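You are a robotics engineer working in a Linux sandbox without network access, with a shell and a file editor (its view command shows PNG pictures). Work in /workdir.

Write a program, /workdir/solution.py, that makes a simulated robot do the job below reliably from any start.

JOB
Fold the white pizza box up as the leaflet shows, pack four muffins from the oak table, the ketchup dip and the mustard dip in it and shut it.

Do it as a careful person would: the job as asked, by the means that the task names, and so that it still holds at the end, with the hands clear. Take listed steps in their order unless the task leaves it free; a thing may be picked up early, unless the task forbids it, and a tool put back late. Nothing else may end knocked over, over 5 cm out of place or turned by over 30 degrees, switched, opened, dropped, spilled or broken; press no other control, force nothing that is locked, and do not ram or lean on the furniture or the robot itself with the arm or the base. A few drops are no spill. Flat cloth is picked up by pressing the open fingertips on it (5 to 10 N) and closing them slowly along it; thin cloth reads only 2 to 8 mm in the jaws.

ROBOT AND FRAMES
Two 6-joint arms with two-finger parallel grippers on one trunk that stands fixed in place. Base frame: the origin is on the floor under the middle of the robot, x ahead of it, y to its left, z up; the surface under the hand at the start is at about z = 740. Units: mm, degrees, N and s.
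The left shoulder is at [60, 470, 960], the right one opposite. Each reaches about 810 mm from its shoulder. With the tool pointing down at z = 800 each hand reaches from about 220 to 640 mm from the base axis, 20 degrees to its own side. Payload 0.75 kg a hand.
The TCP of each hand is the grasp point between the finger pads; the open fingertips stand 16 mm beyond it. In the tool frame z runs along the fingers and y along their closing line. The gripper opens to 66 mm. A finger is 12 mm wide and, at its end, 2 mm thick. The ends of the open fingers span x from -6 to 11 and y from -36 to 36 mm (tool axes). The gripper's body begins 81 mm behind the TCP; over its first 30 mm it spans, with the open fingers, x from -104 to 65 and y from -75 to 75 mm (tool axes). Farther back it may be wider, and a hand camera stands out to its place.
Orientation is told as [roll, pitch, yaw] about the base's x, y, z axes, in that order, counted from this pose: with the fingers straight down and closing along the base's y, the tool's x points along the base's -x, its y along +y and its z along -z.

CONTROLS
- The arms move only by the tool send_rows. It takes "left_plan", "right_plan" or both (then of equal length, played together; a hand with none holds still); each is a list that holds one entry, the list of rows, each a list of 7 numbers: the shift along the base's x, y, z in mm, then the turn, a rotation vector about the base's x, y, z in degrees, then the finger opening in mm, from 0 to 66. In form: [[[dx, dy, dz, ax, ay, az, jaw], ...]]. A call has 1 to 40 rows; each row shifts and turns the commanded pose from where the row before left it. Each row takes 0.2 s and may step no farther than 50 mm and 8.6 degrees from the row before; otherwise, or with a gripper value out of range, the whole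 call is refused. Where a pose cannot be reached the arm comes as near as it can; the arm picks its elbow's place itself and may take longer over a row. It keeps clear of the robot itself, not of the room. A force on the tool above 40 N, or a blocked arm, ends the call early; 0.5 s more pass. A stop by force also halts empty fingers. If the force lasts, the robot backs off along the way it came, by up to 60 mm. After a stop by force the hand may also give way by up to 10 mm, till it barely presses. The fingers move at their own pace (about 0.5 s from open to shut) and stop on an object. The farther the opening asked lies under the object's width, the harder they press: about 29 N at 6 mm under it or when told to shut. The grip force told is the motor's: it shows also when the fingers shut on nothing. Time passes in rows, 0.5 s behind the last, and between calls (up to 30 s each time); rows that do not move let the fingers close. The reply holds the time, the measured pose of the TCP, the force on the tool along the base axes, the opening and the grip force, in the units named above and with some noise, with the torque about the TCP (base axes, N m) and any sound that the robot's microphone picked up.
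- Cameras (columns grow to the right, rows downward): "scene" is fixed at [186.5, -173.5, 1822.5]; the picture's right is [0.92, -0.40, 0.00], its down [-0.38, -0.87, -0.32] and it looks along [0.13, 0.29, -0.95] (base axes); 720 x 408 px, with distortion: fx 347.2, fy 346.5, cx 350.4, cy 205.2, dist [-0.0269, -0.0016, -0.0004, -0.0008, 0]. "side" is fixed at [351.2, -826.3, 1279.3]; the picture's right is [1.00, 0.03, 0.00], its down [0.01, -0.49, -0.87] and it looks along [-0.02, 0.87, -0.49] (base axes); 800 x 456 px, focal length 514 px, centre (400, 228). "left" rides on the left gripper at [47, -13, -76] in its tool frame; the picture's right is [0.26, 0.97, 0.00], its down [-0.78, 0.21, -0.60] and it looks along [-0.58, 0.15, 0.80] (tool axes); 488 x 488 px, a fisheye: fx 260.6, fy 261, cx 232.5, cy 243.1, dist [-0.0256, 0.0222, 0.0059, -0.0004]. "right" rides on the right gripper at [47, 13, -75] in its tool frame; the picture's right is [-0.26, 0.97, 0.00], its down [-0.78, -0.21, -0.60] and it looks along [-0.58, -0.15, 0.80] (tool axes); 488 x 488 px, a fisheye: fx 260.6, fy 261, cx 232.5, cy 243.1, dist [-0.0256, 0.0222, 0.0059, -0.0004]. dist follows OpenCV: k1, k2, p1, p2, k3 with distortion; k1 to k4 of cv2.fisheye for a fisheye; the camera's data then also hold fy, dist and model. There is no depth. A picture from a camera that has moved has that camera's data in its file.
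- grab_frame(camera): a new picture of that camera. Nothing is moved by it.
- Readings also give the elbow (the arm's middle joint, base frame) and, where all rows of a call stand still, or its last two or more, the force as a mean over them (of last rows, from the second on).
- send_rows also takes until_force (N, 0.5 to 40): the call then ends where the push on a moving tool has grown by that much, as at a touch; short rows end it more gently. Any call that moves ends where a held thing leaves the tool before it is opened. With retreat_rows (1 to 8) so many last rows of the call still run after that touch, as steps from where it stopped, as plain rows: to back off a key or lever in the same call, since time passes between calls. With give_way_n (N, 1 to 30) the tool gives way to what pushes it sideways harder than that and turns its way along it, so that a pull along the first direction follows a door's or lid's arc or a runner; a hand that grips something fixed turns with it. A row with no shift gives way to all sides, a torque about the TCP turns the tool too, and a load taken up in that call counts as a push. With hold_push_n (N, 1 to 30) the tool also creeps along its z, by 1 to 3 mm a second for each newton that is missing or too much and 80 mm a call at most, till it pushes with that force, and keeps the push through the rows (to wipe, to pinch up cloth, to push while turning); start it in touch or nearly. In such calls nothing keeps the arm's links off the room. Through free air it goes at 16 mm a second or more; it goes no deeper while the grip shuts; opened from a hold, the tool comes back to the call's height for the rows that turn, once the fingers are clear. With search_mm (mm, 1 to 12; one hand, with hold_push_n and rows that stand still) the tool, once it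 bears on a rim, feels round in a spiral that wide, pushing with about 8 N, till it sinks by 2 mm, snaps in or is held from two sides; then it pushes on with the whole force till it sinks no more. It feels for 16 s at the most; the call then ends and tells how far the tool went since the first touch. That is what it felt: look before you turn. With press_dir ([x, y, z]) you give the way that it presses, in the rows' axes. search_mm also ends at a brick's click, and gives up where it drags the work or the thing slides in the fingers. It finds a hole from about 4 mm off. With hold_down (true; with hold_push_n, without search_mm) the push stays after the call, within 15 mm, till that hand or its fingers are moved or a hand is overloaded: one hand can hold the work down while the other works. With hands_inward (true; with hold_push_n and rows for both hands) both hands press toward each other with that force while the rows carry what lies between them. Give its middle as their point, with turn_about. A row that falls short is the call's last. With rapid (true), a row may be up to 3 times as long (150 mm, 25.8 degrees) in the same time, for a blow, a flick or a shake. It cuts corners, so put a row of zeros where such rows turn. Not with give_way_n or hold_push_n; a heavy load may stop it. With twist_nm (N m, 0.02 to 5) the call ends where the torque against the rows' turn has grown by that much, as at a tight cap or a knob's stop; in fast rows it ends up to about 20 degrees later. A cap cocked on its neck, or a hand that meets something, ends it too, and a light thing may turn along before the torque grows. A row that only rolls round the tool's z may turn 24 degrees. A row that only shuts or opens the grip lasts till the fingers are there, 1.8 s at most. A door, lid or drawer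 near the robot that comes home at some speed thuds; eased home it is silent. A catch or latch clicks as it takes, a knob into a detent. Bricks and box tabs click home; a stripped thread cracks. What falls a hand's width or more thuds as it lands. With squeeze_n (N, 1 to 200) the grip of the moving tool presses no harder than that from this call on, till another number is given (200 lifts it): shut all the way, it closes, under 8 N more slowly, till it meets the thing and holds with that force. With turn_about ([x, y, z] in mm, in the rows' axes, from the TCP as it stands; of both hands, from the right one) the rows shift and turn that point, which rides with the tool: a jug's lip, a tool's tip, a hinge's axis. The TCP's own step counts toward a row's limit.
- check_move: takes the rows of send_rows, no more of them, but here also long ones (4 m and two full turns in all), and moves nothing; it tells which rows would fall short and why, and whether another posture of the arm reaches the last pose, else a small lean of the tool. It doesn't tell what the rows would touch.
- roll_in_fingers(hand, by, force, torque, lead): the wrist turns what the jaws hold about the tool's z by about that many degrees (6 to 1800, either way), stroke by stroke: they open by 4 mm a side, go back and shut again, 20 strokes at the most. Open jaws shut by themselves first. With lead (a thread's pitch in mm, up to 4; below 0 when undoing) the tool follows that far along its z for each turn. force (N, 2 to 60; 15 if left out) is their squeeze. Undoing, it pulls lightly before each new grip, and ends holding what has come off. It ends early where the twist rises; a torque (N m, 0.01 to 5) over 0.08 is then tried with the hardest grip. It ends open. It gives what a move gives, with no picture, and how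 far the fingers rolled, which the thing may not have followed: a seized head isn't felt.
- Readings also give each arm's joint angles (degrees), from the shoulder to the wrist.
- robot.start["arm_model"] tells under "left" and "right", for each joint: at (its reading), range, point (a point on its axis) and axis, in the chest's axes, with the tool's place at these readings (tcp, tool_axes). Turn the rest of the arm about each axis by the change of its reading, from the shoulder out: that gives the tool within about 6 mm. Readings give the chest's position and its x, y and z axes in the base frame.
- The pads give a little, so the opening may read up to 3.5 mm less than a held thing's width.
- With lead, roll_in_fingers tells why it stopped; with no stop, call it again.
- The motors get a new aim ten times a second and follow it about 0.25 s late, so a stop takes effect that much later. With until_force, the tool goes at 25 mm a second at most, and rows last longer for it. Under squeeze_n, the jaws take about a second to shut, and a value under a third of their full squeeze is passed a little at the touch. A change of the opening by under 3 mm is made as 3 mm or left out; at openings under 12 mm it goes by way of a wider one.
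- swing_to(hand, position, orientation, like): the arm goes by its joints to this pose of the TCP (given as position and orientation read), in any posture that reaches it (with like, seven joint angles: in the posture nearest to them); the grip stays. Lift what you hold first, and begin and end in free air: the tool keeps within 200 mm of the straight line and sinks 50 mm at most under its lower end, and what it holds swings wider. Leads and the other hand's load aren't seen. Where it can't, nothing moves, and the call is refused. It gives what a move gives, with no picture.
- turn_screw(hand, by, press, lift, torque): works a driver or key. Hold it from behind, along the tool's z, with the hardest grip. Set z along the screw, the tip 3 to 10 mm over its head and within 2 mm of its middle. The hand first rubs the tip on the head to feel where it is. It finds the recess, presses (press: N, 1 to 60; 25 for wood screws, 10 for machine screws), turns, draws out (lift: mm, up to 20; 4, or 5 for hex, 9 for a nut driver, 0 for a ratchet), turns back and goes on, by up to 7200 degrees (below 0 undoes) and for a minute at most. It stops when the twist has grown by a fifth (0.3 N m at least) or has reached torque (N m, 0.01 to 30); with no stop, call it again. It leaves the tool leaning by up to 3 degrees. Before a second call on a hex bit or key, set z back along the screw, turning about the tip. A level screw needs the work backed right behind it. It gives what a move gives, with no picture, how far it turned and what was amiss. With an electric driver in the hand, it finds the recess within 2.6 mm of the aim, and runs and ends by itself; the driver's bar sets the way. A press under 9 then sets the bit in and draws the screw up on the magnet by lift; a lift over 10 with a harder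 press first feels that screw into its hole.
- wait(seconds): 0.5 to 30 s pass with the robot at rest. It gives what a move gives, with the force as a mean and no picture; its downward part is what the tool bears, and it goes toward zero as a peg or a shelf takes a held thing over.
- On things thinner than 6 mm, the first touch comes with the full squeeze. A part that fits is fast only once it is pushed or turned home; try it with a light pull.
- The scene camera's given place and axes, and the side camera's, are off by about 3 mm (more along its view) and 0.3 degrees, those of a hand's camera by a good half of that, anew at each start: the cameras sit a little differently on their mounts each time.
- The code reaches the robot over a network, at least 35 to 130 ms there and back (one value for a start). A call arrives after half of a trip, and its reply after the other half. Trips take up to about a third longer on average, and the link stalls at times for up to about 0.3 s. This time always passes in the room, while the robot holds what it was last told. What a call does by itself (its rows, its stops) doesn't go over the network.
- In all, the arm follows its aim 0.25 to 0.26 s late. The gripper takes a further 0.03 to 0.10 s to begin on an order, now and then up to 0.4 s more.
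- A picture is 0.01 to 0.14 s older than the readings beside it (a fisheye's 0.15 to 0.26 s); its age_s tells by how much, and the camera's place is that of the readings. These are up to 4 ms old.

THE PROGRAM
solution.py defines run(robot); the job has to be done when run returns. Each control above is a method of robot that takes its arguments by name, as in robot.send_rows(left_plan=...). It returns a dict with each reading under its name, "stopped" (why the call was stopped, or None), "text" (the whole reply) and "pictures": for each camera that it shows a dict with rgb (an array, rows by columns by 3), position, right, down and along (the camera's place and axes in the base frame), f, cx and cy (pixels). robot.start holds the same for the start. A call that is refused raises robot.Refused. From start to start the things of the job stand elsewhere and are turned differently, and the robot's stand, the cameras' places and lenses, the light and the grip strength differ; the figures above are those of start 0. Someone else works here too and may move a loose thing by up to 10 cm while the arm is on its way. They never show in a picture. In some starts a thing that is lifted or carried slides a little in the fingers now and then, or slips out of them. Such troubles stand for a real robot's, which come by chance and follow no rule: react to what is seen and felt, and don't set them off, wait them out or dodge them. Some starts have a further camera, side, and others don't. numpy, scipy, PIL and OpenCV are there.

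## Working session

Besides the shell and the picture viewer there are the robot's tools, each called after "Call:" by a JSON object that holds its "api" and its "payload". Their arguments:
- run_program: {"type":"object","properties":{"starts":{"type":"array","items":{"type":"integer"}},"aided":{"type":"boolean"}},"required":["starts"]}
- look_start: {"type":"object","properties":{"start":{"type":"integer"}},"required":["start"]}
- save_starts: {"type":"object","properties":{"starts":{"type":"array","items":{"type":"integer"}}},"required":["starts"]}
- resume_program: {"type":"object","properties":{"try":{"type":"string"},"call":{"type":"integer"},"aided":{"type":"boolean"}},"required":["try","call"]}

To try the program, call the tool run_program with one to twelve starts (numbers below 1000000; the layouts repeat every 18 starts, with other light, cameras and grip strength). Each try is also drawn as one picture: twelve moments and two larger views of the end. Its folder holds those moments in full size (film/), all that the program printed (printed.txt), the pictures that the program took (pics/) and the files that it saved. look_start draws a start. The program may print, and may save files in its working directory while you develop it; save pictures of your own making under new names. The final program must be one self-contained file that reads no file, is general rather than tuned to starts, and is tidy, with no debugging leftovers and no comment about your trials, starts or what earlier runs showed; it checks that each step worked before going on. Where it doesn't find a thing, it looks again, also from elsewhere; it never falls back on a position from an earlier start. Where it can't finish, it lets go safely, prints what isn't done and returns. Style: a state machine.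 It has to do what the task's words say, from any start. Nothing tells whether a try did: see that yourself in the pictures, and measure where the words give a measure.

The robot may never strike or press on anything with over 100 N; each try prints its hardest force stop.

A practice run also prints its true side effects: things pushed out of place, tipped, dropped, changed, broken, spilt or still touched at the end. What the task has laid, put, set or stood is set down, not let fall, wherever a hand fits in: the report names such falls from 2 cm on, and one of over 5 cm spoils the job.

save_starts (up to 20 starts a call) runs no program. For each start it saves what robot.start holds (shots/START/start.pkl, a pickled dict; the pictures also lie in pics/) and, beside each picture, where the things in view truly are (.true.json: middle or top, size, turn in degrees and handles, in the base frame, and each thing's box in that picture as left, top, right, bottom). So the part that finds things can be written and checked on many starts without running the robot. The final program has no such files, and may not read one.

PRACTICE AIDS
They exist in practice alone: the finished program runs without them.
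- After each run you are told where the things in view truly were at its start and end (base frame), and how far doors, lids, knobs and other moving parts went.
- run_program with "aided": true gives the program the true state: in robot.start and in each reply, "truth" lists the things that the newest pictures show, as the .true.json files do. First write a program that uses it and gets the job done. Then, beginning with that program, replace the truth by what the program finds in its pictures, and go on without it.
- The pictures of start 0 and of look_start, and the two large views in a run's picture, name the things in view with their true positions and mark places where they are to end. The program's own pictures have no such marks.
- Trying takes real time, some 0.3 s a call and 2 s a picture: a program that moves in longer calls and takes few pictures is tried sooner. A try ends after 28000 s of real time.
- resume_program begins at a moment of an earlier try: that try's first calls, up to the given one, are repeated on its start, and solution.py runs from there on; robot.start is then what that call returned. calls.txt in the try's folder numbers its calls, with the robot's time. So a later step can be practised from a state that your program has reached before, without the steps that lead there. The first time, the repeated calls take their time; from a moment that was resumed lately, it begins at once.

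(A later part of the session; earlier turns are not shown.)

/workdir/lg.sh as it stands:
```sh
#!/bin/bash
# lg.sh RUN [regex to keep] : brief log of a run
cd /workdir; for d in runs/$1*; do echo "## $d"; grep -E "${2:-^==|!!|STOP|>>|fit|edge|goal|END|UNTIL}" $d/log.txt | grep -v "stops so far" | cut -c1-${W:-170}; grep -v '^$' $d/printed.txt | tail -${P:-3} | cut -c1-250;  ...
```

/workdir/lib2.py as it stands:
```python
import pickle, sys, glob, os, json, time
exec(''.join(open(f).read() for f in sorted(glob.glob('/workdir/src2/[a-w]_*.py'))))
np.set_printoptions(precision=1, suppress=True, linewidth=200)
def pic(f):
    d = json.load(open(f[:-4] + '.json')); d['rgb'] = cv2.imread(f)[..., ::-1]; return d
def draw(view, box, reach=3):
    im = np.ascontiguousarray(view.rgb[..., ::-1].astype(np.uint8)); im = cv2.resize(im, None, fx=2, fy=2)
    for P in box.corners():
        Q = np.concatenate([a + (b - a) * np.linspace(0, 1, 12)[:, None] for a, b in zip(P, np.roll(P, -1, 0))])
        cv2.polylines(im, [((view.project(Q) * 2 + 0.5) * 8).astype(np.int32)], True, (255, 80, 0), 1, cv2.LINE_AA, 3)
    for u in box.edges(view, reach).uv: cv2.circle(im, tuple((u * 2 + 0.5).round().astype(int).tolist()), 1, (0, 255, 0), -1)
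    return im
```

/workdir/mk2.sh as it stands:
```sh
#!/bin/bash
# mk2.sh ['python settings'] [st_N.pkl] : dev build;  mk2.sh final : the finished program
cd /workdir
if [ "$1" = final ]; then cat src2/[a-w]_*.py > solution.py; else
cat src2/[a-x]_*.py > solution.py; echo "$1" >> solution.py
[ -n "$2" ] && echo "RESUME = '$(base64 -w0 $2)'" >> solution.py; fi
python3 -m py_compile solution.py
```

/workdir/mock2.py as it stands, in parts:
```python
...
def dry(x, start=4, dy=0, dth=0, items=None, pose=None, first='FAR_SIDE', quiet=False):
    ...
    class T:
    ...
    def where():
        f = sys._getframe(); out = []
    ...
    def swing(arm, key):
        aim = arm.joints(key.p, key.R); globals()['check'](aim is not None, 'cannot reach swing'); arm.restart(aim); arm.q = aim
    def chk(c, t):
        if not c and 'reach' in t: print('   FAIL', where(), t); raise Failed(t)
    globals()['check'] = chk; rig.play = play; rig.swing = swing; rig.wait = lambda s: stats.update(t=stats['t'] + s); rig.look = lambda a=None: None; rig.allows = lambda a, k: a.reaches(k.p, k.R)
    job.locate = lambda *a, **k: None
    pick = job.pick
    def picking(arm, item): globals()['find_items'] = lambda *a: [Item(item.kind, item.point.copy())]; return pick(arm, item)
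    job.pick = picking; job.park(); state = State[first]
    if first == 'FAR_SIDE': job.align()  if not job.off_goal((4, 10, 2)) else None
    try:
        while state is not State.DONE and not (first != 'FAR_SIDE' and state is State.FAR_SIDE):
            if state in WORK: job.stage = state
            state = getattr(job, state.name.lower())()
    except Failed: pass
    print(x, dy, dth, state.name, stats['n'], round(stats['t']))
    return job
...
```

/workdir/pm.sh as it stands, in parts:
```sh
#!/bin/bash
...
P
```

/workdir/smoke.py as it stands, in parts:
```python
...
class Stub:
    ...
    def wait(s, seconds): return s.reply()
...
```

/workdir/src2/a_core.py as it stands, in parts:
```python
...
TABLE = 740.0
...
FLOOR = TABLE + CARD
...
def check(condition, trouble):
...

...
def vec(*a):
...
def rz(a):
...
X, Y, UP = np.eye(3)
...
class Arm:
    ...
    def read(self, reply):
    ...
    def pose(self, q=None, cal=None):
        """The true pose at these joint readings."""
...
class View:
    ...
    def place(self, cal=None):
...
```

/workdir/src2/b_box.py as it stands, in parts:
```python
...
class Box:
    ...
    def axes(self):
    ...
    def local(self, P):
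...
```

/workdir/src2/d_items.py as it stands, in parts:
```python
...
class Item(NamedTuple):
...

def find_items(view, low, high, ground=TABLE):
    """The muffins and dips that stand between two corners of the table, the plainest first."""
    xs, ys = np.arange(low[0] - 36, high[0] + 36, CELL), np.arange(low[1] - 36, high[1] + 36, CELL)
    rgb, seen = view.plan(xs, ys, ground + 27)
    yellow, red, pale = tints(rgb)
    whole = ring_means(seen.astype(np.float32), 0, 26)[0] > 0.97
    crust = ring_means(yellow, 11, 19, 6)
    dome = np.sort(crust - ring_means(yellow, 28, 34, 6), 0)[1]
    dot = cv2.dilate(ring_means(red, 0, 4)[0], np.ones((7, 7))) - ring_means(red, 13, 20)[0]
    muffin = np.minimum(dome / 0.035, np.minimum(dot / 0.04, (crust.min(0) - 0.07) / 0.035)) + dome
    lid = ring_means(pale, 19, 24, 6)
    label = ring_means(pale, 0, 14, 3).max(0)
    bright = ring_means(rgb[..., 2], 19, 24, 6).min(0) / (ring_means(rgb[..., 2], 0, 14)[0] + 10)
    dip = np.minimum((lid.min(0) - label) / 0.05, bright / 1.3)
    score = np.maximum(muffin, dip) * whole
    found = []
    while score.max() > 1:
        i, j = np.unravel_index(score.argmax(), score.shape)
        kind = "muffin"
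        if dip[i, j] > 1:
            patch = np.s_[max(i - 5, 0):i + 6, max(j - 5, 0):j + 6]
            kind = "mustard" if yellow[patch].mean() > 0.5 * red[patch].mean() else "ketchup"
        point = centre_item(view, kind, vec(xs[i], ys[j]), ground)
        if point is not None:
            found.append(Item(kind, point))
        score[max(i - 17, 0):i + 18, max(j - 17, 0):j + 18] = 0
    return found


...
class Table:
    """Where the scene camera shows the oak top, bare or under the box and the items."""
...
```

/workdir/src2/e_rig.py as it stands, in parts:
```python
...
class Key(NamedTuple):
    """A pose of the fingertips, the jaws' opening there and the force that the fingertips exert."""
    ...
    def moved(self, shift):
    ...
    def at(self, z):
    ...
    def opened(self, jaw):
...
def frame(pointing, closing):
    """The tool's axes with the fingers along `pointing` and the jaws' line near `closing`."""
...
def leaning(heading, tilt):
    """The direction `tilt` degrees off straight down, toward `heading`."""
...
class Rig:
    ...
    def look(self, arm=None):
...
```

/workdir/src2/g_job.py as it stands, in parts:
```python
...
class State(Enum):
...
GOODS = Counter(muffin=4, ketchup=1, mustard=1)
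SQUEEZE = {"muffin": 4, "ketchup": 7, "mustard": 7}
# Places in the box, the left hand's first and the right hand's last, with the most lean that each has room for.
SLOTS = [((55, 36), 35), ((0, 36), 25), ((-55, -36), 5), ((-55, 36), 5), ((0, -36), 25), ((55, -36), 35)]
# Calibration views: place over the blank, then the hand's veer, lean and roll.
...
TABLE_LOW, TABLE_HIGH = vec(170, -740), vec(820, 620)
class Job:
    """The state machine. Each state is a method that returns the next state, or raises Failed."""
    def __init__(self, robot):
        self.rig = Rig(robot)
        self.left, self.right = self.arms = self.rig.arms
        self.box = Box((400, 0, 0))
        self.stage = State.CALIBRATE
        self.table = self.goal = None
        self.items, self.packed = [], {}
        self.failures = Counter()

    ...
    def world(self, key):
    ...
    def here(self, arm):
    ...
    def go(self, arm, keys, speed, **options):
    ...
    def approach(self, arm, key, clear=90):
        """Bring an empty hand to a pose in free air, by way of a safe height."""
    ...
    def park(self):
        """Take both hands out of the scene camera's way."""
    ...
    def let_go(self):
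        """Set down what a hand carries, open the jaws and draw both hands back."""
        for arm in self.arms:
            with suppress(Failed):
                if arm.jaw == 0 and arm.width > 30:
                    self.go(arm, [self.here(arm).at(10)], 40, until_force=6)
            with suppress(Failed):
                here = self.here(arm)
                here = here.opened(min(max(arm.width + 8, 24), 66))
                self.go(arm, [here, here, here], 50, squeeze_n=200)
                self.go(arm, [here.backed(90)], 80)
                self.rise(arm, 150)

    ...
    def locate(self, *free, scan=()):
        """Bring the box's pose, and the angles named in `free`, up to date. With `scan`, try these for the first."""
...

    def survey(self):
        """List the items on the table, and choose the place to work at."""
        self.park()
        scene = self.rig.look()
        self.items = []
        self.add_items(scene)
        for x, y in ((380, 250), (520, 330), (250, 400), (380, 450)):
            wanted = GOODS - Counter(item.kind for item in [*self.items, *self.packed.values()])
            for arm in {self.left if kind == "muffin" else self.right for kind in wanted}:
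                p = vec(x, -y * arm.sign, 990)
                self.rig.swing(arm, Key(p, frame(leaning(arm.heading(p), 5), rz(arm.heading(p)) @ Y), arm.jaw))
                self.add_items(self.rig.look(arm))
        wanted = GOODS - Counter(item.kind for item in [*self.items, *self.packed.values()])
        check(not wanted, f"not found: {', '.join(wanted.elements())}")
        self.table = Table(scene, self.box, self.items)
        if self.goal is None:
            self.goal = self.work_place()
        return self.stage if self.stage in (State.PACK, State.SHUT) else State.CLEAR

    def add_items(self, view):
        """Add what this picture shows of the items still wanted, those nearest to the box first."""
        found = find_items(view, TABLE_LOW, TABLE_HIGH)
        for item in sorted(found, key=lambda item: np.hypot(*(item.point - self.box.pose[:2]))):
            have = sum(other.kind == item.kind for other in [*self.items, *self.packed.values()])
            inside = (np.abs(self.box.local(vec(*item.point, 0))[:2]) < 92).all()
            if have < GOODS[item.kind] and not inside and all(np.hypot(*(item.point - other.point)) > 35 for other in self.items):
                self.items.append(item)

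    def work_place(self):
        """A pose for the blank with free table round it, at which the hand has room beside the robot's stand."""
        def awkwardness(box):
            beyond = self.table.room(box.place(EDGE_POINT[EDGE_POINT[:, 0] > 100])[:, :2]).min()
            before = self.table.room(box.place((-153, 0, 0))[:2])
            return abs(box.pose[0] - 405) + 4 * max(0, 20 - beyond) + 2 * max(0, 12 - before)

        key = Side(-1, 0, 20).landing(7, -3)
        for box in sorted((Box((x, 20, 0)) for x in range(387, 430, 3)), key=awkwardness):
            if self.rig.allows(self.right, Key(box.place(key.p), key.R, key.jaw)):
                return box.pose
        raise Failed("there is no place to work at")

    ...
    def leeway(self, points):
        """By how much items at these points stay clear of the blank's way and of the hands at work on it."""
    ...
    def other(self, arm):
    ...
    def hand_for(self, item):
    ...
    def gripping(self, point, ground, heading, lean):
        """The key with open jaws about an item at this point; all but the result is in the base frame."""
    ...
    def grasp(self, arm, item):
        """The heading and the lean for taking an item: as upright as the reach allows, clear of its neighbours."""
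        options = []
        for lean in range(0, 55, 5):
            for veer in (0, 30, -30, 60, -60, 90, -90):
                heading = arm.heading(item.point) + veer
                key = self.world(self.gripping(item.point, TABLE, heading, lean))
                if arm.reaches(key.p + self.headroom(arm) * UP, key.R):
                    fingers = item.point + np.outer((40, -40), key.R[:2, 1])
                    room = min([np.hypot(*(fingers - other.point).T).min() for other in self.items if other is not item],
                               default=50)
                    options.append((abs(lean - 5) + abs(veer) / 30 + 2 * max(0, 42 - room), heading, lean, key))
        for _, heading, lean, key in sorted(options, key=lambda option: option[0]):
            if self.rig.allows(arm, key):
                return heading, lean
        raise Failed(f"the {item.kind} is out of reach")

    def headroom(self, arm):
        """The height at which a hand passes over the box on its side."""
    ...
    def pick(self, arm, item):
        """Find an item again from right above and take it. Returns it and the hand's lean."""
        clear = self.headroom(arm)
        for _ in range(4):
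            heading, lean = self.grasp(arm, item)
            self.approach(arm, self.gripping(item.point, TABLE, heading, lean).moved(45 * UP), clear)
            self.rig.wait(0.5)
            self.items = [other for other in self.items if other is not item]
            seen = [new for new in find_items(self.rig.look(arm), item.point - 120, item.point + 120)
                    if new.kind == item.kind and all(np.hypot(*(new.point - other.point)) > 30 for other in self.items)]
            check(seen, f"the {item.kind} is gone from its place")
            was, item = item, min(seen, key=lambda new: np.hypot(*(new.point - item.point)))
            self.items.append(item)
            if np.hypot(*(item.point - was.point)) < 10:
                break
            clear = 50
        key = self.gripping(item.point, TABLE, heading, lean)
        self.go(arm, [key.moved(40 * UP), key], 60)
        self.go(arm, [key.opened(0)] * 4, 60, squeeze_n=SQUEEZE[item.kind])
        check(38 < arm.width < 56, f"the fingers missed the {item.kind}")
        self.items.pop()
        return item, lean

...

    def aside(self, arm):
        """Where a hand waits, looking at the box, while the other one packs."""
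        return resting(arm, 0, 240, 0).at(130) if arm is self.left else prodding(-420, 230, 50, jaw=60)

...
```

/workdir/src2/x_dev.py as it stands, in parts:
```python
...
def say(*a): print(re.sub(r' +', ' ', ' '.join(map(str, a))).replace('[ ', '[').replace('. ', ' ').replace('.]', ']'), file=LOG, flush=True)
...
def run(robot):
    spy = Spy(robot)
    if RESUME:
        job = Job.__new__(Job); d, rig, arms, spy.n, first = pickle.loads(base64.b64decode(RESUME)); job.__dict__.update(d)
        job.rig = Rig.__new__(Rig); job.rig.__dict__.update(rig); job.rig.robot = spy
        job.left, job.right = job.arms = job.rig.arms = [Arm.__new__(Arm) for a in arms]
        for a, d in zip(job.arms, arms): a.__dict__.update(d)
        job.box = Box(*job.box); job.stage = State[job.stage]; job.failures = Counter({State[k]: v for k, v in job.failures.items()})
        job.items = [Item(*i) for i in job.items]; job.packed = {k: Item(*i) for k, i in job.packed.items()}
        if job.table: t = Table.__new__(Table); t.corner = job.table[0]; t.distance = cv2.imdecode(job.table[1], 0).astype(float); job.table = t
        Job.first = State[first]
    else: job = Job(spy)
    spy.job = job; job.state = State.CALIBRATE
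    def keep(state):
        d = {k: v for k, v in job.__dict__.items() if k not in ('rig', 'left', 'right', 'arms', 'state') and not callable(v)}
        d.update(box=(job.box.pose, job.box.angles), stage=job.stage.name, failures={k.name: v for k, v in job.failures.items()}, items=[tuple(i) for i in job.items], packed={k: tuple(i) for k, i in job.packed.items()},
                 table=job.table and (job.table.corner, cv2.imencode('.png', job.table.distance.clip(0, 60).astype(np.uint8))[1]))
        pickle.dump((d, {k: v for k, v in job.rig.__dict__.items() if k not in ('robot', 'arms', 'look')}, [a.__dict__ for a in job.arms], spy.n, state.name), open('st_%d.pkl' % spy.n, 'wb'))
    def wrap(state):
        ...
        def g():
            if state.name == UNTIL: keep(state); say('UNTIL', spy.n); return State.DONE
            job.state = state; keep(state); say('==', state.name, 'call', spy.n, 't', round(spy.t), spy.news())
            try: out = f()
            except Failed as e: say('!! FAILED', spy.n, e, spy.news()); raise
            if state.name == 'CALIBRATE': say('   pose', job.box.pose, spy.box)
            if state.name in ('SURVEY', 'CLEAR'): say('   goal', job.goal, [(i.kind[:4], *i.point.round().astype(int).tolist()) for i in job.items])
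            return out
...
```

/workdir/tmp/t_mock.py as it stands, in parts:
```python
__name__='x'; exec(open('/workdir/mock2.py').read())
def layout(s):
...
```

```bash
cd /workdir && python3 - <<'E'
import cv2, numpy as np, glob, json
fs = sorted(glob.glob('runs/067_start4/pics/3[12]*_left.png')) + sorted(glob.glob('runs/067_start4/pics/2[89]*_right.png'))
print(fs)
ims = [cv2.imread(f) for f in fs][:6]
while len(ims) < 6: ims.append(ims[0] * 0)
cv2.imwrite('tmp/m.png', np.vstack([np.hstack(ims[:3]), np.hstack(ims[3:6])]))
for t in json.load(open('shots/4/pics/000_scene.true.json'))['things']:
    if t['name'] in ('muffin', 'ketchup dip'): print(t)
E
```

```text
['runs/067_start4/pics/315_left.png', 'runs/067_start4/pics/287_right.png']
{'name': 'muffin', 'centre': [606.0, 378.0, 756.0], 'size': [48.0, 48.0, 32.0], 'yaw': 129.0, 'tilt': 0, 'foot_top_z': [740.0, 772.0], 'box': [263, 91, 277, 105]}
{'name': 'muffin', 'centre': [495.0, 370.0, 756.0], 'size': [48.0, 48.0, 32.0], 'yaw': 60.0, 'tilt': 0, 'foot_top_z': [740.0, 772.0], 'box': [258, 124, 274, 139]}
{'name': 'muffin', 'centre': [330.0, 407.0, 756.0], 'size': [48.0, 48.0, 32.0], 'yaw': -29.0, 'tilt': 0, 'foot_top_z': [740.0, 772.0], 'box': [236, 173, 252, 189]}
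{'name': 'muffin', 'centre': [416.0, 418.0, 756.0], 'size': [48.0, 48.0, 32.0], 'yaw': 14.0, 'tilt': 0, 'foot_top_z': [740.0, 772.0], 'box': [243, 157, 253, 161]}
{'name': 'ketchup dip', 'centre': [380.0, -469.0, 755.0], 'size': [51.0, 51.0, 31.0], 'yaw': 65.0, 'tilt': 0, 'foot_top_z': [740.0, 771.0], 'box': [522, 202, 541, 219]}
```

View /workdir/tmp/m.png

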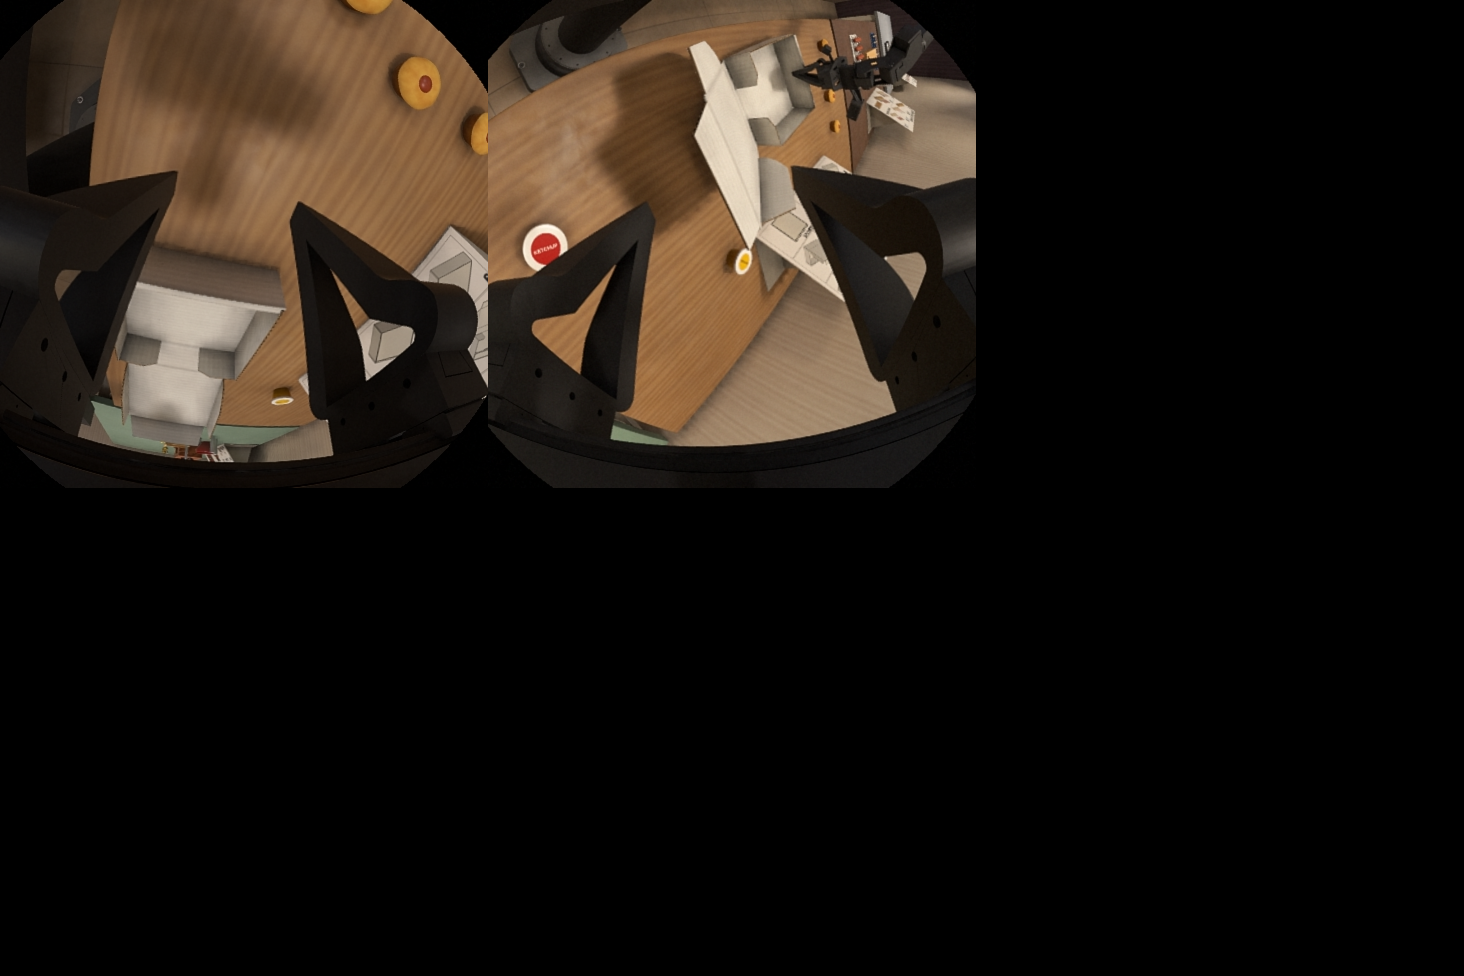

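```bash
cd /workdir
cat > tmp/e.py <<'E'
def far_side(self):
    arm = self.left; spy = self.rig.robot
    pts = sorted([i for i in self.items if i.kind == 'muffin'], key=lambda i: i.point[0])
    for item, dz in zip(pts[:2], (0, 8)):
        heading, lean = self.grasp(arm, item)
        key = self.gripping(item.point, TABLE + dz, heading, lean)
        self.approach(arm, key.moved(45 * UP)); self.go(arm, [key], 60); out = []
        for w in (57, 53, 49.5, 46, 42.5, 39):
            self.go(arm, [key.opened(w)], 60); out.append('%.1f:%.1f/%.1f' % (w, arm.width, arm.grip))
        say('steps', dz, *out); out = []
        for w in (42.5, 46, 49.5, 53, 60):
            self.go(arm, [key.opened(w)], 60); out.append('%.1f:%.1f/%.1f' % (w, arm.width, arm.grip))
        say('back', *out)
        for n in (2, 3, 4):
            self.go(arm, [key.opened(0)] * 4, 60, squeeze_n=n); a = (arm.width, arm.grip); self.rig.wait(1); b = (arm.width, arm.grip)
            self.go(arm, [key.opened(0).moved(30 * UP)], 60); self.rig.look(arm); c = (arm.width, arm.grip); th = [t for t in spy.things if np.hypot(*(vec(*t[1:3]) - item.point)) < 25]
            self.go(arm, [key.opened(0)], 40); self.go(arm, [key.opened(62)] * 3, 60, squeeze_n=200)
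            say('squeeze', n, a, b, c, th)
        self.go(arm, [key.moved(60 * UP)], 60)
    p = vec(*(pts[0].point + (0, -110)), 770)
    self.approach(arm, Key(self.box.local(vec(pts[0].point[0] + 20, pts[0].point[1] - 75, 790)), self.box.axes.T @ frame(leaning(-90, 0), X) , 66)); self.rig.wait(0.5); self.rig.look(arm)
    return State.DONE
Job.far_side = far_side
E
./mk2.sh "$(cat tmp/e.py)" runs/067_start4/st_66.pkl
```

```text
(no output)
```

Call:
{"api": "resume_program", "payload": {"try": "067_start4", "call": 66, "aided": true}}

```text
start 4: the program ran to its end; ended at 218 s after 72 calls; force stops 0; side effects: none; picture: runs/068_start4/film.png
truly, at the start (base frame, mm): white pizza box middle [400.0, 115.0, 741.0], turned 175.0 degrees; muffin middle [606.0, 378.0, 756.0], turned 129.0 degrees; white pizza box inside top [400.0, 113.0, 743.0], turned 175.0 degrees; muffin middle [495.0, 370.0, 756.0], turned 60.0 degrees; muffin middle [330.0, 407.0, 756.0], turned -29.0 degrees; muffin middle [416.0, 418.0, 756.0], turned 14.0 degrees; ketchup dip middle [380.0, -469.0, 755.0], turned 65.0 degrees; mustard dip middle [643.0, -231.0, 755.0], turned -150.0 degrees; white pizza box inner wall middle [417.0, 303.0, 741.0], turned to -0.0 degrees (shut 90.0, open 0.0); white pizza box wall top middle [414.0, 271.0, 741.0], turned to -0.0 degrees (shut 90.0, open 0.0); white pizza box front wall middle [411.0, 240.0, 741.0], turned to -0.0 degrees (shut 90.0, open 0.0); white pizza box right front ear middle [291.0, 247.0, 741.0], turned to -0.0 degrees (shut 90.0, open 0.0); white pizza box right back ear middle [270.0, 3.0, 741.0], turned to 0.0 degrees (shut 90.0, open 0.0); white pizza box right lid wing middle [270.0,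 -124.0, 741.0], turned to 0.0 degrees (shut 90.0, open 0.0); white pizza box left front ear middle [530.0, 227.0, 741.0], turned to -0.0 degrees (shut 90.0, open 0.0); white pizza box back wall middle [389.0, -10.0, 741.0], turned to -0.0 degrees (shut 90.0, open 0.0)
truly, at the end (base frame, mm): white pizza box middle [400.0, 17.0, 741.0], turned -179.0 degrees; muffin middle [334.0, 404.0, 756.0], turned -26.0 degrees; white pizza box inside top [400.0, 16.0, 743.0], turned -179.0 degrees; muffin middle [421.0, 415.0, 756.0], turned 11.0 degrees; muffin middle [495.0, 370.0, 756.0], turned 60.0 degrees; ketchup dip middle [380.0, -469.0, 755.0], turned 65.0 degrees; mustard dip middle [643.0, -231.0, 755.0], turned -150.0 degrees; muffin middle [606.0, 378.0, 756.0], turned 129.0 degrees; white pizza box lid middle [403.0, -228.0, 741.0], turned to 0.0 degrees (shut 90.0, open 0.0); white pizza box back wall middle [402.0, -108.0, 741.0], turned to -0.0 degrees (shut 90.0, open 0.0); white pizza box inner wall middle [398.0, 206.0, 742.0], turned to 0.0 degrees (shut 90.0, open 0.0); white pizza box left lid wing middle [513.0, -230.0, 742.0], turned to 0.3 degrees (shut 90.0, open 0.0); white pizza box right lid wing middle [294.0, -233.0, 742.0], turned to 0.3 degrees (shut 90.0, open 0.0); white pizza box wall top middle [398.0, 174.0, 742.0], turned to 0.0 degrees (shut 90.0, open 0.0); white pizza box left back ear middle [522.0, -104.0, 742.0], turned to 0.0 degrees (shut 90.0, open 0.0); white pizza box right back ear middle [282.0, -107.0, 742.0], turned to 0.3 degrees (shut 90.0, open 0.0)
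truly, parts that move: white pizza box inner wall turns from 90 (shut) to 0 (open) degrees: -0 at the start, -0 to -0 on the way, 0 at the end; white pizza box wall top turns from 90 (shut) to 0 (open) degrees: -0 at the start, -0 to -0 on the way, 0 at the end; white pizza box front wall turns from 90 (shut) to 0 (open) degrees: -0 at the start, -0 to -0 on the way, 0 at the end; white pizza box right front ear turns from 90 (shut) to 0 (open) degrees: -0 at the start, -0 to -0 on the way, 0 at the end; white pizza box right back ear turns from 90 (shut) to 0 (open) degrees: 0 at the start, 0 to 0.3 on the way, 0.3 at the end; white pizza box right lid wing turns from 90 (shut) to 0 (open) degrees: 0 at the start, 0 to 0.3 on the way, 0.3 at the end; white pizza box left front ear turns from 90 (shut) to 0 (open) degrees: -0 at the start, -0 to -0 on the way, 0 at the end; white pizza box back wall turns from 90 (shut) to 0 (open) degrees: -0 at the start, -0 to -0 on the way, -0 at the end
The box is folded, packed and shut.
```

```bash
cd /workdir && cut -c1-200 runs/068*/log.txt; SKIP=0 ./pm.sh left 4 0.7; ls runs/068*/pics/*left.png | wc -l
```

```text
== FAR_SIDE call 66 t 0 
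 STOP 75 stopped in row 1 (left hand): the held thing left the tool; the commanded pose is now the measured one
 STOP 76 stopped in row 1 (left hand): the held thing left the tool; the commanded pose is now the measured one
steps 0 57.0:56.6/0.1 53.0:52.8/0.1 49.5:49.8/0.0 46.0:45.6/0.1 42.5:42.6/0.9 39.0:38.8/3.3
back 42.5:42.6/0.2 46.0:45.6/0.0 49.5:49.8/0.0 53.0:52.8/0.0 60.0:59.7/0.0
squeeze 2 (40.7, 1.5) (40.7, 1.4) (40.3, 1.5) [('muff', 335.0, 404.0, 790.0, 1)]
squeeze 3 (40.3, 1.6) (40.7, 2.4) (40.7, 2.3) [('muff', 335.0, 404.0, 788.0, 0)]
squeeze 4 (39.1, 0.6) (39.1, 4.6) (38.8, 4.2) [('muff', 336.0, 404.0, 787.0, 0)]
 STOP 109 stopped in row 1 (left hand): the held thing left the tool; the commanded pose is now the measured one
steps 8 57.0:57.0/0.1 53.0:52.8/0.0 49.5:50.2/0.1 46.0:46.0/0.7 42.5:42.2/0.1 39.0:39.1/3.3
back 42.5:42.6/1.1 46.0:46.4/0.1 49.5:49.4/0.1 53.0:53.6/0.1 60.0:60.4/0.1
squeeze 2 (38.4, 2.0) (38.8, 2.1) (38.8, 3.2) [('muff', 421.0, 415.0, 793.0, 1)]
squeeze 3 (37.2, 1.5) (37.2, 4.8) (37.2, 4.9) [('muff', 421.0, 415.0, 787.0, 0)]
squeeze 4 (37.2, 12.9) (37.2, 4.9) (37.2, 4.3) [('muff', 422.0, 415.0, 788.0, 0)]
END 138 218 s; real 56 box [400 17 1 0] [('muff', -66, 388, 13, 0), ('muff', 21, 398, 13, 0), ('muff', 95, 352, 13, 0), ('ketc', -28, -486, 12, 0), ('must', 237, -250, 12, 0), ('muff', 206, 359, 13, 0
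7
```

```bash
cd /workdir
cat > ed.py <<'E'
def sub(f, a, b, n=1):
    s = open(f).read(); assert s.count(a) >= 1, (f, a[:70]); open(f, 'w').write(s.replace(a, b) if n == 0 else s.replace(a, b, n))
def between(f, a, b, new):
    s = open(f).read(); i = s.index(a); j = s.index(b, i + 1); open(f, 'w').write(s[:i] + new + s[j:])
A, B, C, D, R, K, G, XD = ['/workdir/src2/%s.py' % n for n in ('a_core', 'b_box', 'c_calib', 'd_items', 'e_rig', 'f_keys', 'g_job', 'x_dev')]
E
python3 - <<'E'
exec(open('/workdir/ed.py').read())
sub(G, '"muffin": 4, "ketchup": 7, "mustard": 7', '"muffin": 3, "ketchup": 7, "mustard": 7')
sub(G, 'SLOTS = [((55, 36), 35), ((0, 36), 25), ((-55, -36), 5), ((-55, 36), 5), ((0, -36), 25), ((55, -36), 35)]',
       'SLOTS = [((54, 34), 35), ((0, 34), 25), ((-54, -34), 5), ((-54, 34), 5), ((0, -34), 25), ((54, -34), 35)]')
sub(G, "self.items, self.packed = [], {}", "self.items, self.packed = [], []")
sub(G, "until_force=6)", "until_force=12)")
sub(G, "min(max(arm.width + 8, 24), 66)", "min(arm.width + 20, 66)")
between(G, '    def survey(self)', '    def work_place', '''    def survey(self):
        """List the items on the table, and choose the place to work at."""
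        self.park()
        scene = self.rig.look()
        self.items = []
        self.add_items(scene)
        for x, y in ((380, 250), (520, 330), (250, 400), (380, 450), (380, 80)):
            for arm in {self.left if kind == "muffin" else self.right for kind in self.missing()}:
                p = vec(x, -y * arm.sign, 990)
                self.rig.swing(arm, Key(p, frame(leaning(arm.heading(p), 5), rz(arm.heading(p)) @ Y), arm.jaw))
                self.add_items(self.rig.look(arm))
            self.park()
        check(not self.missing(), f"not found: {', '.join(self.missing().elements())}")
        self.table = Table(scene, self.box, self.items)
        if self.goal is None:
            self.goal = self.work_place()
        return self.stage if self.stage in (State.PACK, State.SHUT) else State.CLEAR

    def missing(self):
        return GOODS - Counter(item.kind for item in self.items + self.packed)

    def add_items(self, view):
        """Add what this picture shows of the missing items, those nearest to the box first."""
        found = find_items(view, TABLE_LOW, TABLE_HIGH)
        for item in sorted(found, key=lambda item: np.hypot(*(item.point - self.box.pose[:2]))):
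            in_box, listed = self.box.local(vec(*item.point, 0))[:2], self.items
            if self.stage is State.PACK and np.abs(in_box).max() < 85:
                item, listed = Item(item.kind, in_box), self.packed
            if self.missing()[item.kind] and apart(item.point, listed) > 35:
                listed.append(item)

''')
sub(G, '''                self.add_items(self.rig.look(arm))
            self.park()
''', '''                self.add_items(self.rig.look(arm))
''')
sub(D, '''def find_items(view''', '''def apart(points, items):
    """How far points are from the nearest of these items."""
    return np.min([np.linalg.norm(points - other, axis=-1) for other in [vec(9999, 0)] + [i.point for i in items]], 0)


def find_items(view''')
between(G, '                    fingers = item.point', '                    options.append', '''                    fingers = item.point + np.outer((40, -40), key.R[:2, 1])
                    room = apart(fingers, [other for other in self.items if other is not item]).min()
''')
sub(G, "if new.kind == item.kind and all(np.hypot(*(new.point - other.point)) > 30 for other in self.items)]", "if new.kind == item.kind and apart(new.point, self.items) > 30]")
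between(G, '        check(38 < arm.width < 56', '    def aside', '''        check(30 < arm.width < 54, f"the fingers missed the {item.kind}")
        self.items.pop()
        return item, lean

    def put(self, arm, item, way, key, ground):
        """Carry an item along these keys, set it down and see that it stands there. Returns where."""
        self.go(arm, [k.opened(0) for k in (*way, key.at(45))], 120, carrying=True)
        self.go(arm, [key.opened(0)] * 2, 40, carrying=True)
        self.go(arm, [key.opened(57)] * 3, 40, squeeze_n=200)
        self.go(arm, [key.opened(57).at(70), key.at(80), key.at(80)], 80)
        self.rig.wait(0.5)
        aim = self.world(key).p[:2]
        seen = [new for new in find_items(self.rig.look(arm), aim - 20, aim + 20, ground)
                if new.kind == item.kind and np.hypot(*(new.point - aim)) < 20]
        check(seen, f"the {item.kind} is not where it was set down")
        return seen[0].point

    def set_aside(self, arm, item, lean):
        """Set the item in this hand on the nearest free spot of the table that is handy for packing."""
        spots = np.mgrid[270:620:10, -640:560:10].reshape(2, -1).T.astype(float)
        reach = np.hypot(*(spots - arm.shoulder[:2]).T)
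        spots = spots[(reach > 260) & (reach < 540) & (self.table.room(spots) > 45)]
        check(len(spots), "there is no room on the table")
        crowding = 20 * np.maximum(0, 85 - apart(spots, self.items)) + 50 * np.maximum(0, 15 - self.leeway(spots))
        spot = spots[(apart(spots, [item]) + crowding).argmin()]
        key = self.gripping(spot, TABLE, arm.heading(spot), lean)
        self.items.append(Item(item.kind, self.put(arm, item, [self.here(arm).at(50), key.at(50)], key, TABLE)))

    def pack(self):
        """Pack the items one by one, those that need the most reach first."""
        while self.items:
            item = max(self.items, key=lambda item: (self.hand_for(item) is self.right,
                                                     np.hypot(*(item.point - self.hand_for(item).shoulder[:2]))))
            arm = self.hand_for(item)
            self.approach(self.other(arm), self.aside(self.other(arm)), self.headroom(self.other(arm)))
            self.locate("back")
            slot, most = max(SLOTS[::-arm.sign], key=lambda slot: min(apart(vec(*slot[0]), self.packed), 45))
            item, lean = self.pick(arm, item)
            if lean > most:
                self.set_aside(arm, item, lean)
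                continue
            key = self.gripping(self.box.place((*slot, 0))[:2], FLOOR, self.box.pose[2], lean)
            high = self.headroom(arm)
            over = [key.at(high).moved(-200 * Y), key.at(110).moved(-50 * Y)] if arm is self.right else []
            point = self.put(arm, item, [self.here(arm).at(high), *over, key.at(80)], key, FLOOR)
            self.packed.append(Item(item.kind, self.box.local(vec(*point, 0))[:2]))
        return State.SHUT

''')
sub(XD, "job.packed = {k: Item(*i) for k, i in job.packed.items()}", "job.packed = [Item(*i) for i in job.packed]")
sub(XD, "packed={k: tuple(i) for k, i in job.packed.items()}", "packed=[tuple(i) for i in job.packed]")
sub(XD, "            if state.name in ('SURVEY', 'CLEAR'):", "            if state.name == 'PACK': say('   packed', [(i.kind[:4], *i.point.round().astype(int).tolist()) for i in job.packed])\n            if state.name in ('SURVEY', 'CLEAR'):")
sub('/workdir/mock2.py', "    job.pick = picking;", "    put = job.put\n    def putting(arm, item, way, key, ground): globals()['find_items'] = lambda *a: [Item(item.kind, job.world(key).p[:2])]; return put(arm, item, way, key, ground)\n    job.put = putting; job.pick = picking;")
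E
sed -i 's/fit|edge|goal|END/fit|packed|goal|END/' lg.sh; python3 mock2.py 405 | tail -2; ./mk2.sh 'VERBOSE = [s.name for s in State]' runs/067_start4/st_275.pkl
```

```text
   wings:1382 bend:1254 {'spin': 212}
405.0 0 0 DONE 187 625
```

Call:
{"api": "resume_program", "payload": {"try": "067_start4", "call": 275, "aided": true}}

```text
start 4: the program ran to its end; ended at 970 s after 151 calls; force stops 0; side effects: none; picture: runs/069_start4/film.png
truly, at the start (base frame, mm): white pizza box middle [400.0, 115.0, 741.0], turned 175.0 degrees; muffin middle [606.0, 378.0, 756.0], turned 129.0 degrees; white pizza box inside top [400.0, 113.0, 743.0], turned 175.0 degrees; muffin middle [495.0, 370.0, 756.0], turned 60.0 degrees; muffin middle [330.0, 407.0, 756.0], turned -29.0 degrees; muffin middle [416.0, 418.0, 756.0], turned 14.0 degrees; ketchup dip middle [380.0, -469.0, 755.0], turned 65.0 degrees; mustard dip middle [643.0, -231.0, 755.0], turned -150.0 degrees; white pizza box inner wall middle [417.0, 303.0, 741.0], turned to -0.0 degrees (shut 90.0, open 0.0); white pizza box wall top middle [414.0, 271.0, 741.0], turned to -0.0 degrees (shut 90.0, open 0.0); white pizza box front wall middle [411.0, 240.0, 741.0], turned to -0.0 degrees (shut 90.0, open 0.0); white pizza box right front ear middle [291.0, 247.0, 741.0], turned to -0.0 degrees (shut 90.0, open 0.0); white pizza box right back ear middle [270.0, 3.0, 741.0], turned to 0.0 degrees (shut 90.0, open 0.0); white pizza box right lid wing middle [270.0, -124.0, 741.0], turned to 0.0 degrees (shut 90.0, open 0.0); white pizza box left front ear middle [530.0, 227.0, 741.0], turned to -0.0 degrees (shut 90.0, open 0.0); white pizza box back wall middle [389.0, -10.0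, 741.0], turned to -0.0 degrees (shut 90.0, open 0.0)
truly, at the end (base frame, mm): white pizza box middle [382.0, 27.0, 741.0], turned -176.0 degrees; muffin middle [432.0, 65.0, 759.0], turned 143.0 degrees; white pizza box inside top [382.0, 26.0, 743.0], turned -176.0 degrees; muffin middle [379.0, 63.0, 759.0], turned 80.0 degrees; muffin middle [330.0, -9.0, 759.0], turned 26.0 degrees; muffin middle [325.0, 59.0, 759.0], turned 8.0 degrees; ketchup dip middle [384.0, -7.0, 758.0], turned 68.0 degrees; mustard dip middle [435.0, -5.0, 758.0], turned -168.0 degrees; spindle middle [525.0, -830.0, 824.0], turned -90.0 degrees; spindle holder middle [525.0, -830.0, 754.0], turned -90.0 degrees
truly, parts that move: white pizza box inner wall turns from 90 (shut) to 0 (open) degrees: -0 at the start, -0 to 110.3 on the way, 87 at the end; white pizza box wall top turns from 90 (shut) to 0 (open) degrees: -0 at the start, -0 to 96.9 on the way, 92.3 at the end; white pizza box front wall turns from 90 (shut) to 0 (open) degrees: -0 at the start, -0.1 to 90.4 on the way, 89.5 at the end; white pizza box right front ear turns from 90 (shut) to 0 (open) degrees: -0 at the start, -12.8 to 149.4 on the way, 89.6 at the end; white pizza box right back ear turns from 90 (shut) to 0 (open) degrees: 0 at the start, -26.1 to 149.2 on the way, 89.5 at the end; white pizza box right lid wing turns from 90 (shut) to 0 (open) degrees: 0 at the start, 0 to 147.8 on the way, 88.2 at the end; white pizza box left front ear turns from 90 (shut) to 0 (open) degrees: -0 at the start, -36 to 149 on the way, 89.6 at the end; white pizza box back wall turns from 90 (shut) to 0 (open) degrees: -0 at the start, -1.3 to 90.4 on the way, 87.8 at the end
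The box is folded, packed and shut.
```

```bash
cd /workdir && P=0 W=200 ./lg.sh 069 | head -40; awk '/== SHUT/,/== RECOVER/' runs/069*/log.txt | grep -E " [lr] \[|fit" | cut -c1-190 | head -30
```

```text
## runs/069_start4
== PACK call 275 t 0 
 fit 281 [378 19.7 3 ] d [2 0.7 0 ] back 24.7/None 127/175 94/180 268/369
 fit 300 [378.1 19.6 3 ] d [2.1 0.6 0 ] back 21.5/20.8 113/160 49/55 289/371
 fit 319 [378.1 19.7 3 ] d [2.1 0.7 -0 ] back 21.0/20.8 137/190 282/321 296/376
 fit 338 [379.4 20.1 2.8] d [3.4 1.1 -0.2] back 20.9/20.8 55/56 273/317 250/369
 fit 357 [378.9 19.9 2.8] d [2.9 0.9 -0.2] back 21.0/20.8 65/66 261/315 282/376
 fit 376 [379.8 20 2.7] d [3.8 1 -0.3] back 20.9/20.8 151/169 250/307 266/369
 packed [('must', 53, -37), ('ketc', 1, -35), ('muff', 54, 33), ('muff', -1, 33), ('muff', -53, -34), ('muff', -54, 33)]
== SHUT call 394 t 902 
 fit 402 [379.4 20.4 2.8] d [3.4 1.4 -0.2] back 20.8/20.8 143/203 278/321 303/375
 fit 412 [380.4 28.3 3.6] d [3.4 -0.7 -0.4] lid 62.5/62.2 flap 59.6/62.6 106/152 199/256
 fit 424 [384.5 26.4 3.2] d [2.5 -0.6 -0.8] lid 92.7/93.4 170/217 93/185 179/243
END 426 970 s; real 138 [('muff', 50, 36, 16, 0), ('muff', -3, 37, 16, 0), ('muff', -56, -32, 16, 0), ('muff', -58, 36, 16, 0), ('ketc', -2, -33, 15, 0), ('must', 49, -34, 15, 0)]
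 395 L1506 r [0 -420 230] off [-0.2 -0.8 1.4] w59.7 f0 F[8 -3 -0] 
 397 L1507 l [-0 150 110] off [-1.9 0.8 -2 ] w49.8 f0 F[2 -1 3] 
 fit 402 [379.4 20.4 2.8] d [3.4 1.4 -0.2] back 20.8/20.8 143/203 278/321 303/375
 403 L1509 l [-0 90 69] off [-0.8 -0.9 0.1] w49.8 f0 F[-5 3 5] 
 404 L1509 l [-0 90 63] off [-1 -1 0.7] w49.8 f0 F[2 -1 21] 
 405 L1510 r [0 -380 100] off [-0.8 -0.2 -2.1] w0.0 f26 F[-7 2 4] 
 406 L1511 r [-0 -109 138] off [-0.7 -0.3 -2.2] w0.0 f26 F[-8 -4 3] rim=93 inner=86 lid=5 box [377 29 4 0]
 407 L1513 r [-0 -100 87] off [-0.1 -0.2 -1.3] w65.7 f0 F[-6 -6 4] lid=11 back=90
 408 L1514 r [-0 -77 50] off [-1.5 2.3 0.7] w66.1 f0 F[-5 -5 7] 
 409 L1515 l [0 170 80] off [0.9 0.3 -1.3] w49.8 f0 F[6 -3 -6] lid=62
 fit 412 [380.4 28.3 3.6] d [3.4 -0.7 -0.4] lid 62.5/62.2 flap 59.6/62.6 106/152 199/256
 413 L1525 l [-0 96 134] off [0.4 0.3 0.5] w49.8 f0 F[-5 4 2] 
 414 L1526 l [0 73 111] off [1.1 0.7 0.1] w49.8 f0 F[-6 9 5] flap=86 lid=73 back=86 box [378 25 4 0]
 415 L1527 l [0 84 66] off [1.9 1.5 0.1] w49.8 f0 F[3 2 4] r [-0 -77 36] off [1.8 -2.4 -0.4] w66.1 f1 F[-4 -5 8] flap=91 back=87 box [382 27 4 0]
 416 L1529 l [-0 72 110] off [-0.4 0.1 -0.1] w49.8 f0 F[-5 4 3] lid=88
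 417 L1530 l [-0 74 63] off [-0.4 0.3 -2.4] w49.8 f0 F[-1 -1 10] r [-0 -77 33] off [1.1 -1.6 -1.5] w66.1 f0 F[-6 -6 5] flap=87
 419 L1533 r [0 -137 93] off [-0.2 -0.1 -0.8] w65.7 f0 F[8 4 -4] lid=93
 420 L1534 l [0 230 110] off [0.7 1.4 -0.9] w49.8 f0 F[1 -1 4] 
 fit 424 [384.5 26.4 3.2] d [2.5 -0.6 -0.8] lid 92.7/93.4 170/217 93/185 179/243
```

```bash
cd /workdir && ls && wc -l src2/*.py && cat mk2.sh lg.sh && ls runs | tail -8
```

```text
__pycache__
base.py
clr.py
ed.py
exp.py
fit1.py
fit2.py
fit3.py
fit4.py
fit5.py
fit6.py
fit7.py
fit8.py
geo.py
kin.py
last.sh
lg.sh
lib2.py
mk.sh
mk2.sh
mock.py
mock2.py
mont.py
pics
plan.py
pm.sh
runs
shots
smoke.py
solution.py
src
src2
start0
t.py
t_blank.py
tmp
  296 src2/a_core.py
  204 src2/b_box.py
   68 src2/c_calib.py
  110 src2/d_items.py
  139 src2/e_rig.py
   91 src2/f_keys.py
  635 src2/g_job.py
   96 src2/x_dev.py
 1639 total
#!/bin/bash
# mk2.sh ['python settings'] [st_N.pkl] : dev build;  mk2.sh final : the finished program
cd /workdir
if [ "$1" = final ]; then cat src2/[a-w]_*.py > solution.py; else
cat src2/[a-x]_*.py > solution.py; echo "$1" >> solution.py
[ -n "$2" ] && echo "RESUME = '$(base64 -w0 $2)'" >> solution.py; fi
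python3 -m py_compile solution.py
#!/bin/bash
# lg.sh RUN [regex to keep] : brief log of a run
cd /workdir; for d in runs/$1*; do echo "## $d"; grep -E "${2:-^==|!!|STOP|>>|fit|packed|goal|END|UNTIL}" $d/log.txt | grep -v "stops so far" | cut -c1-${W:-170}; grep -v '^$' $d/printed.txt | tail -${P:-3} | cut -c1-250; done
063_start9
064_start9
065_start9
066_start4
067_start16
067_start4
068_start4
069_start4
```

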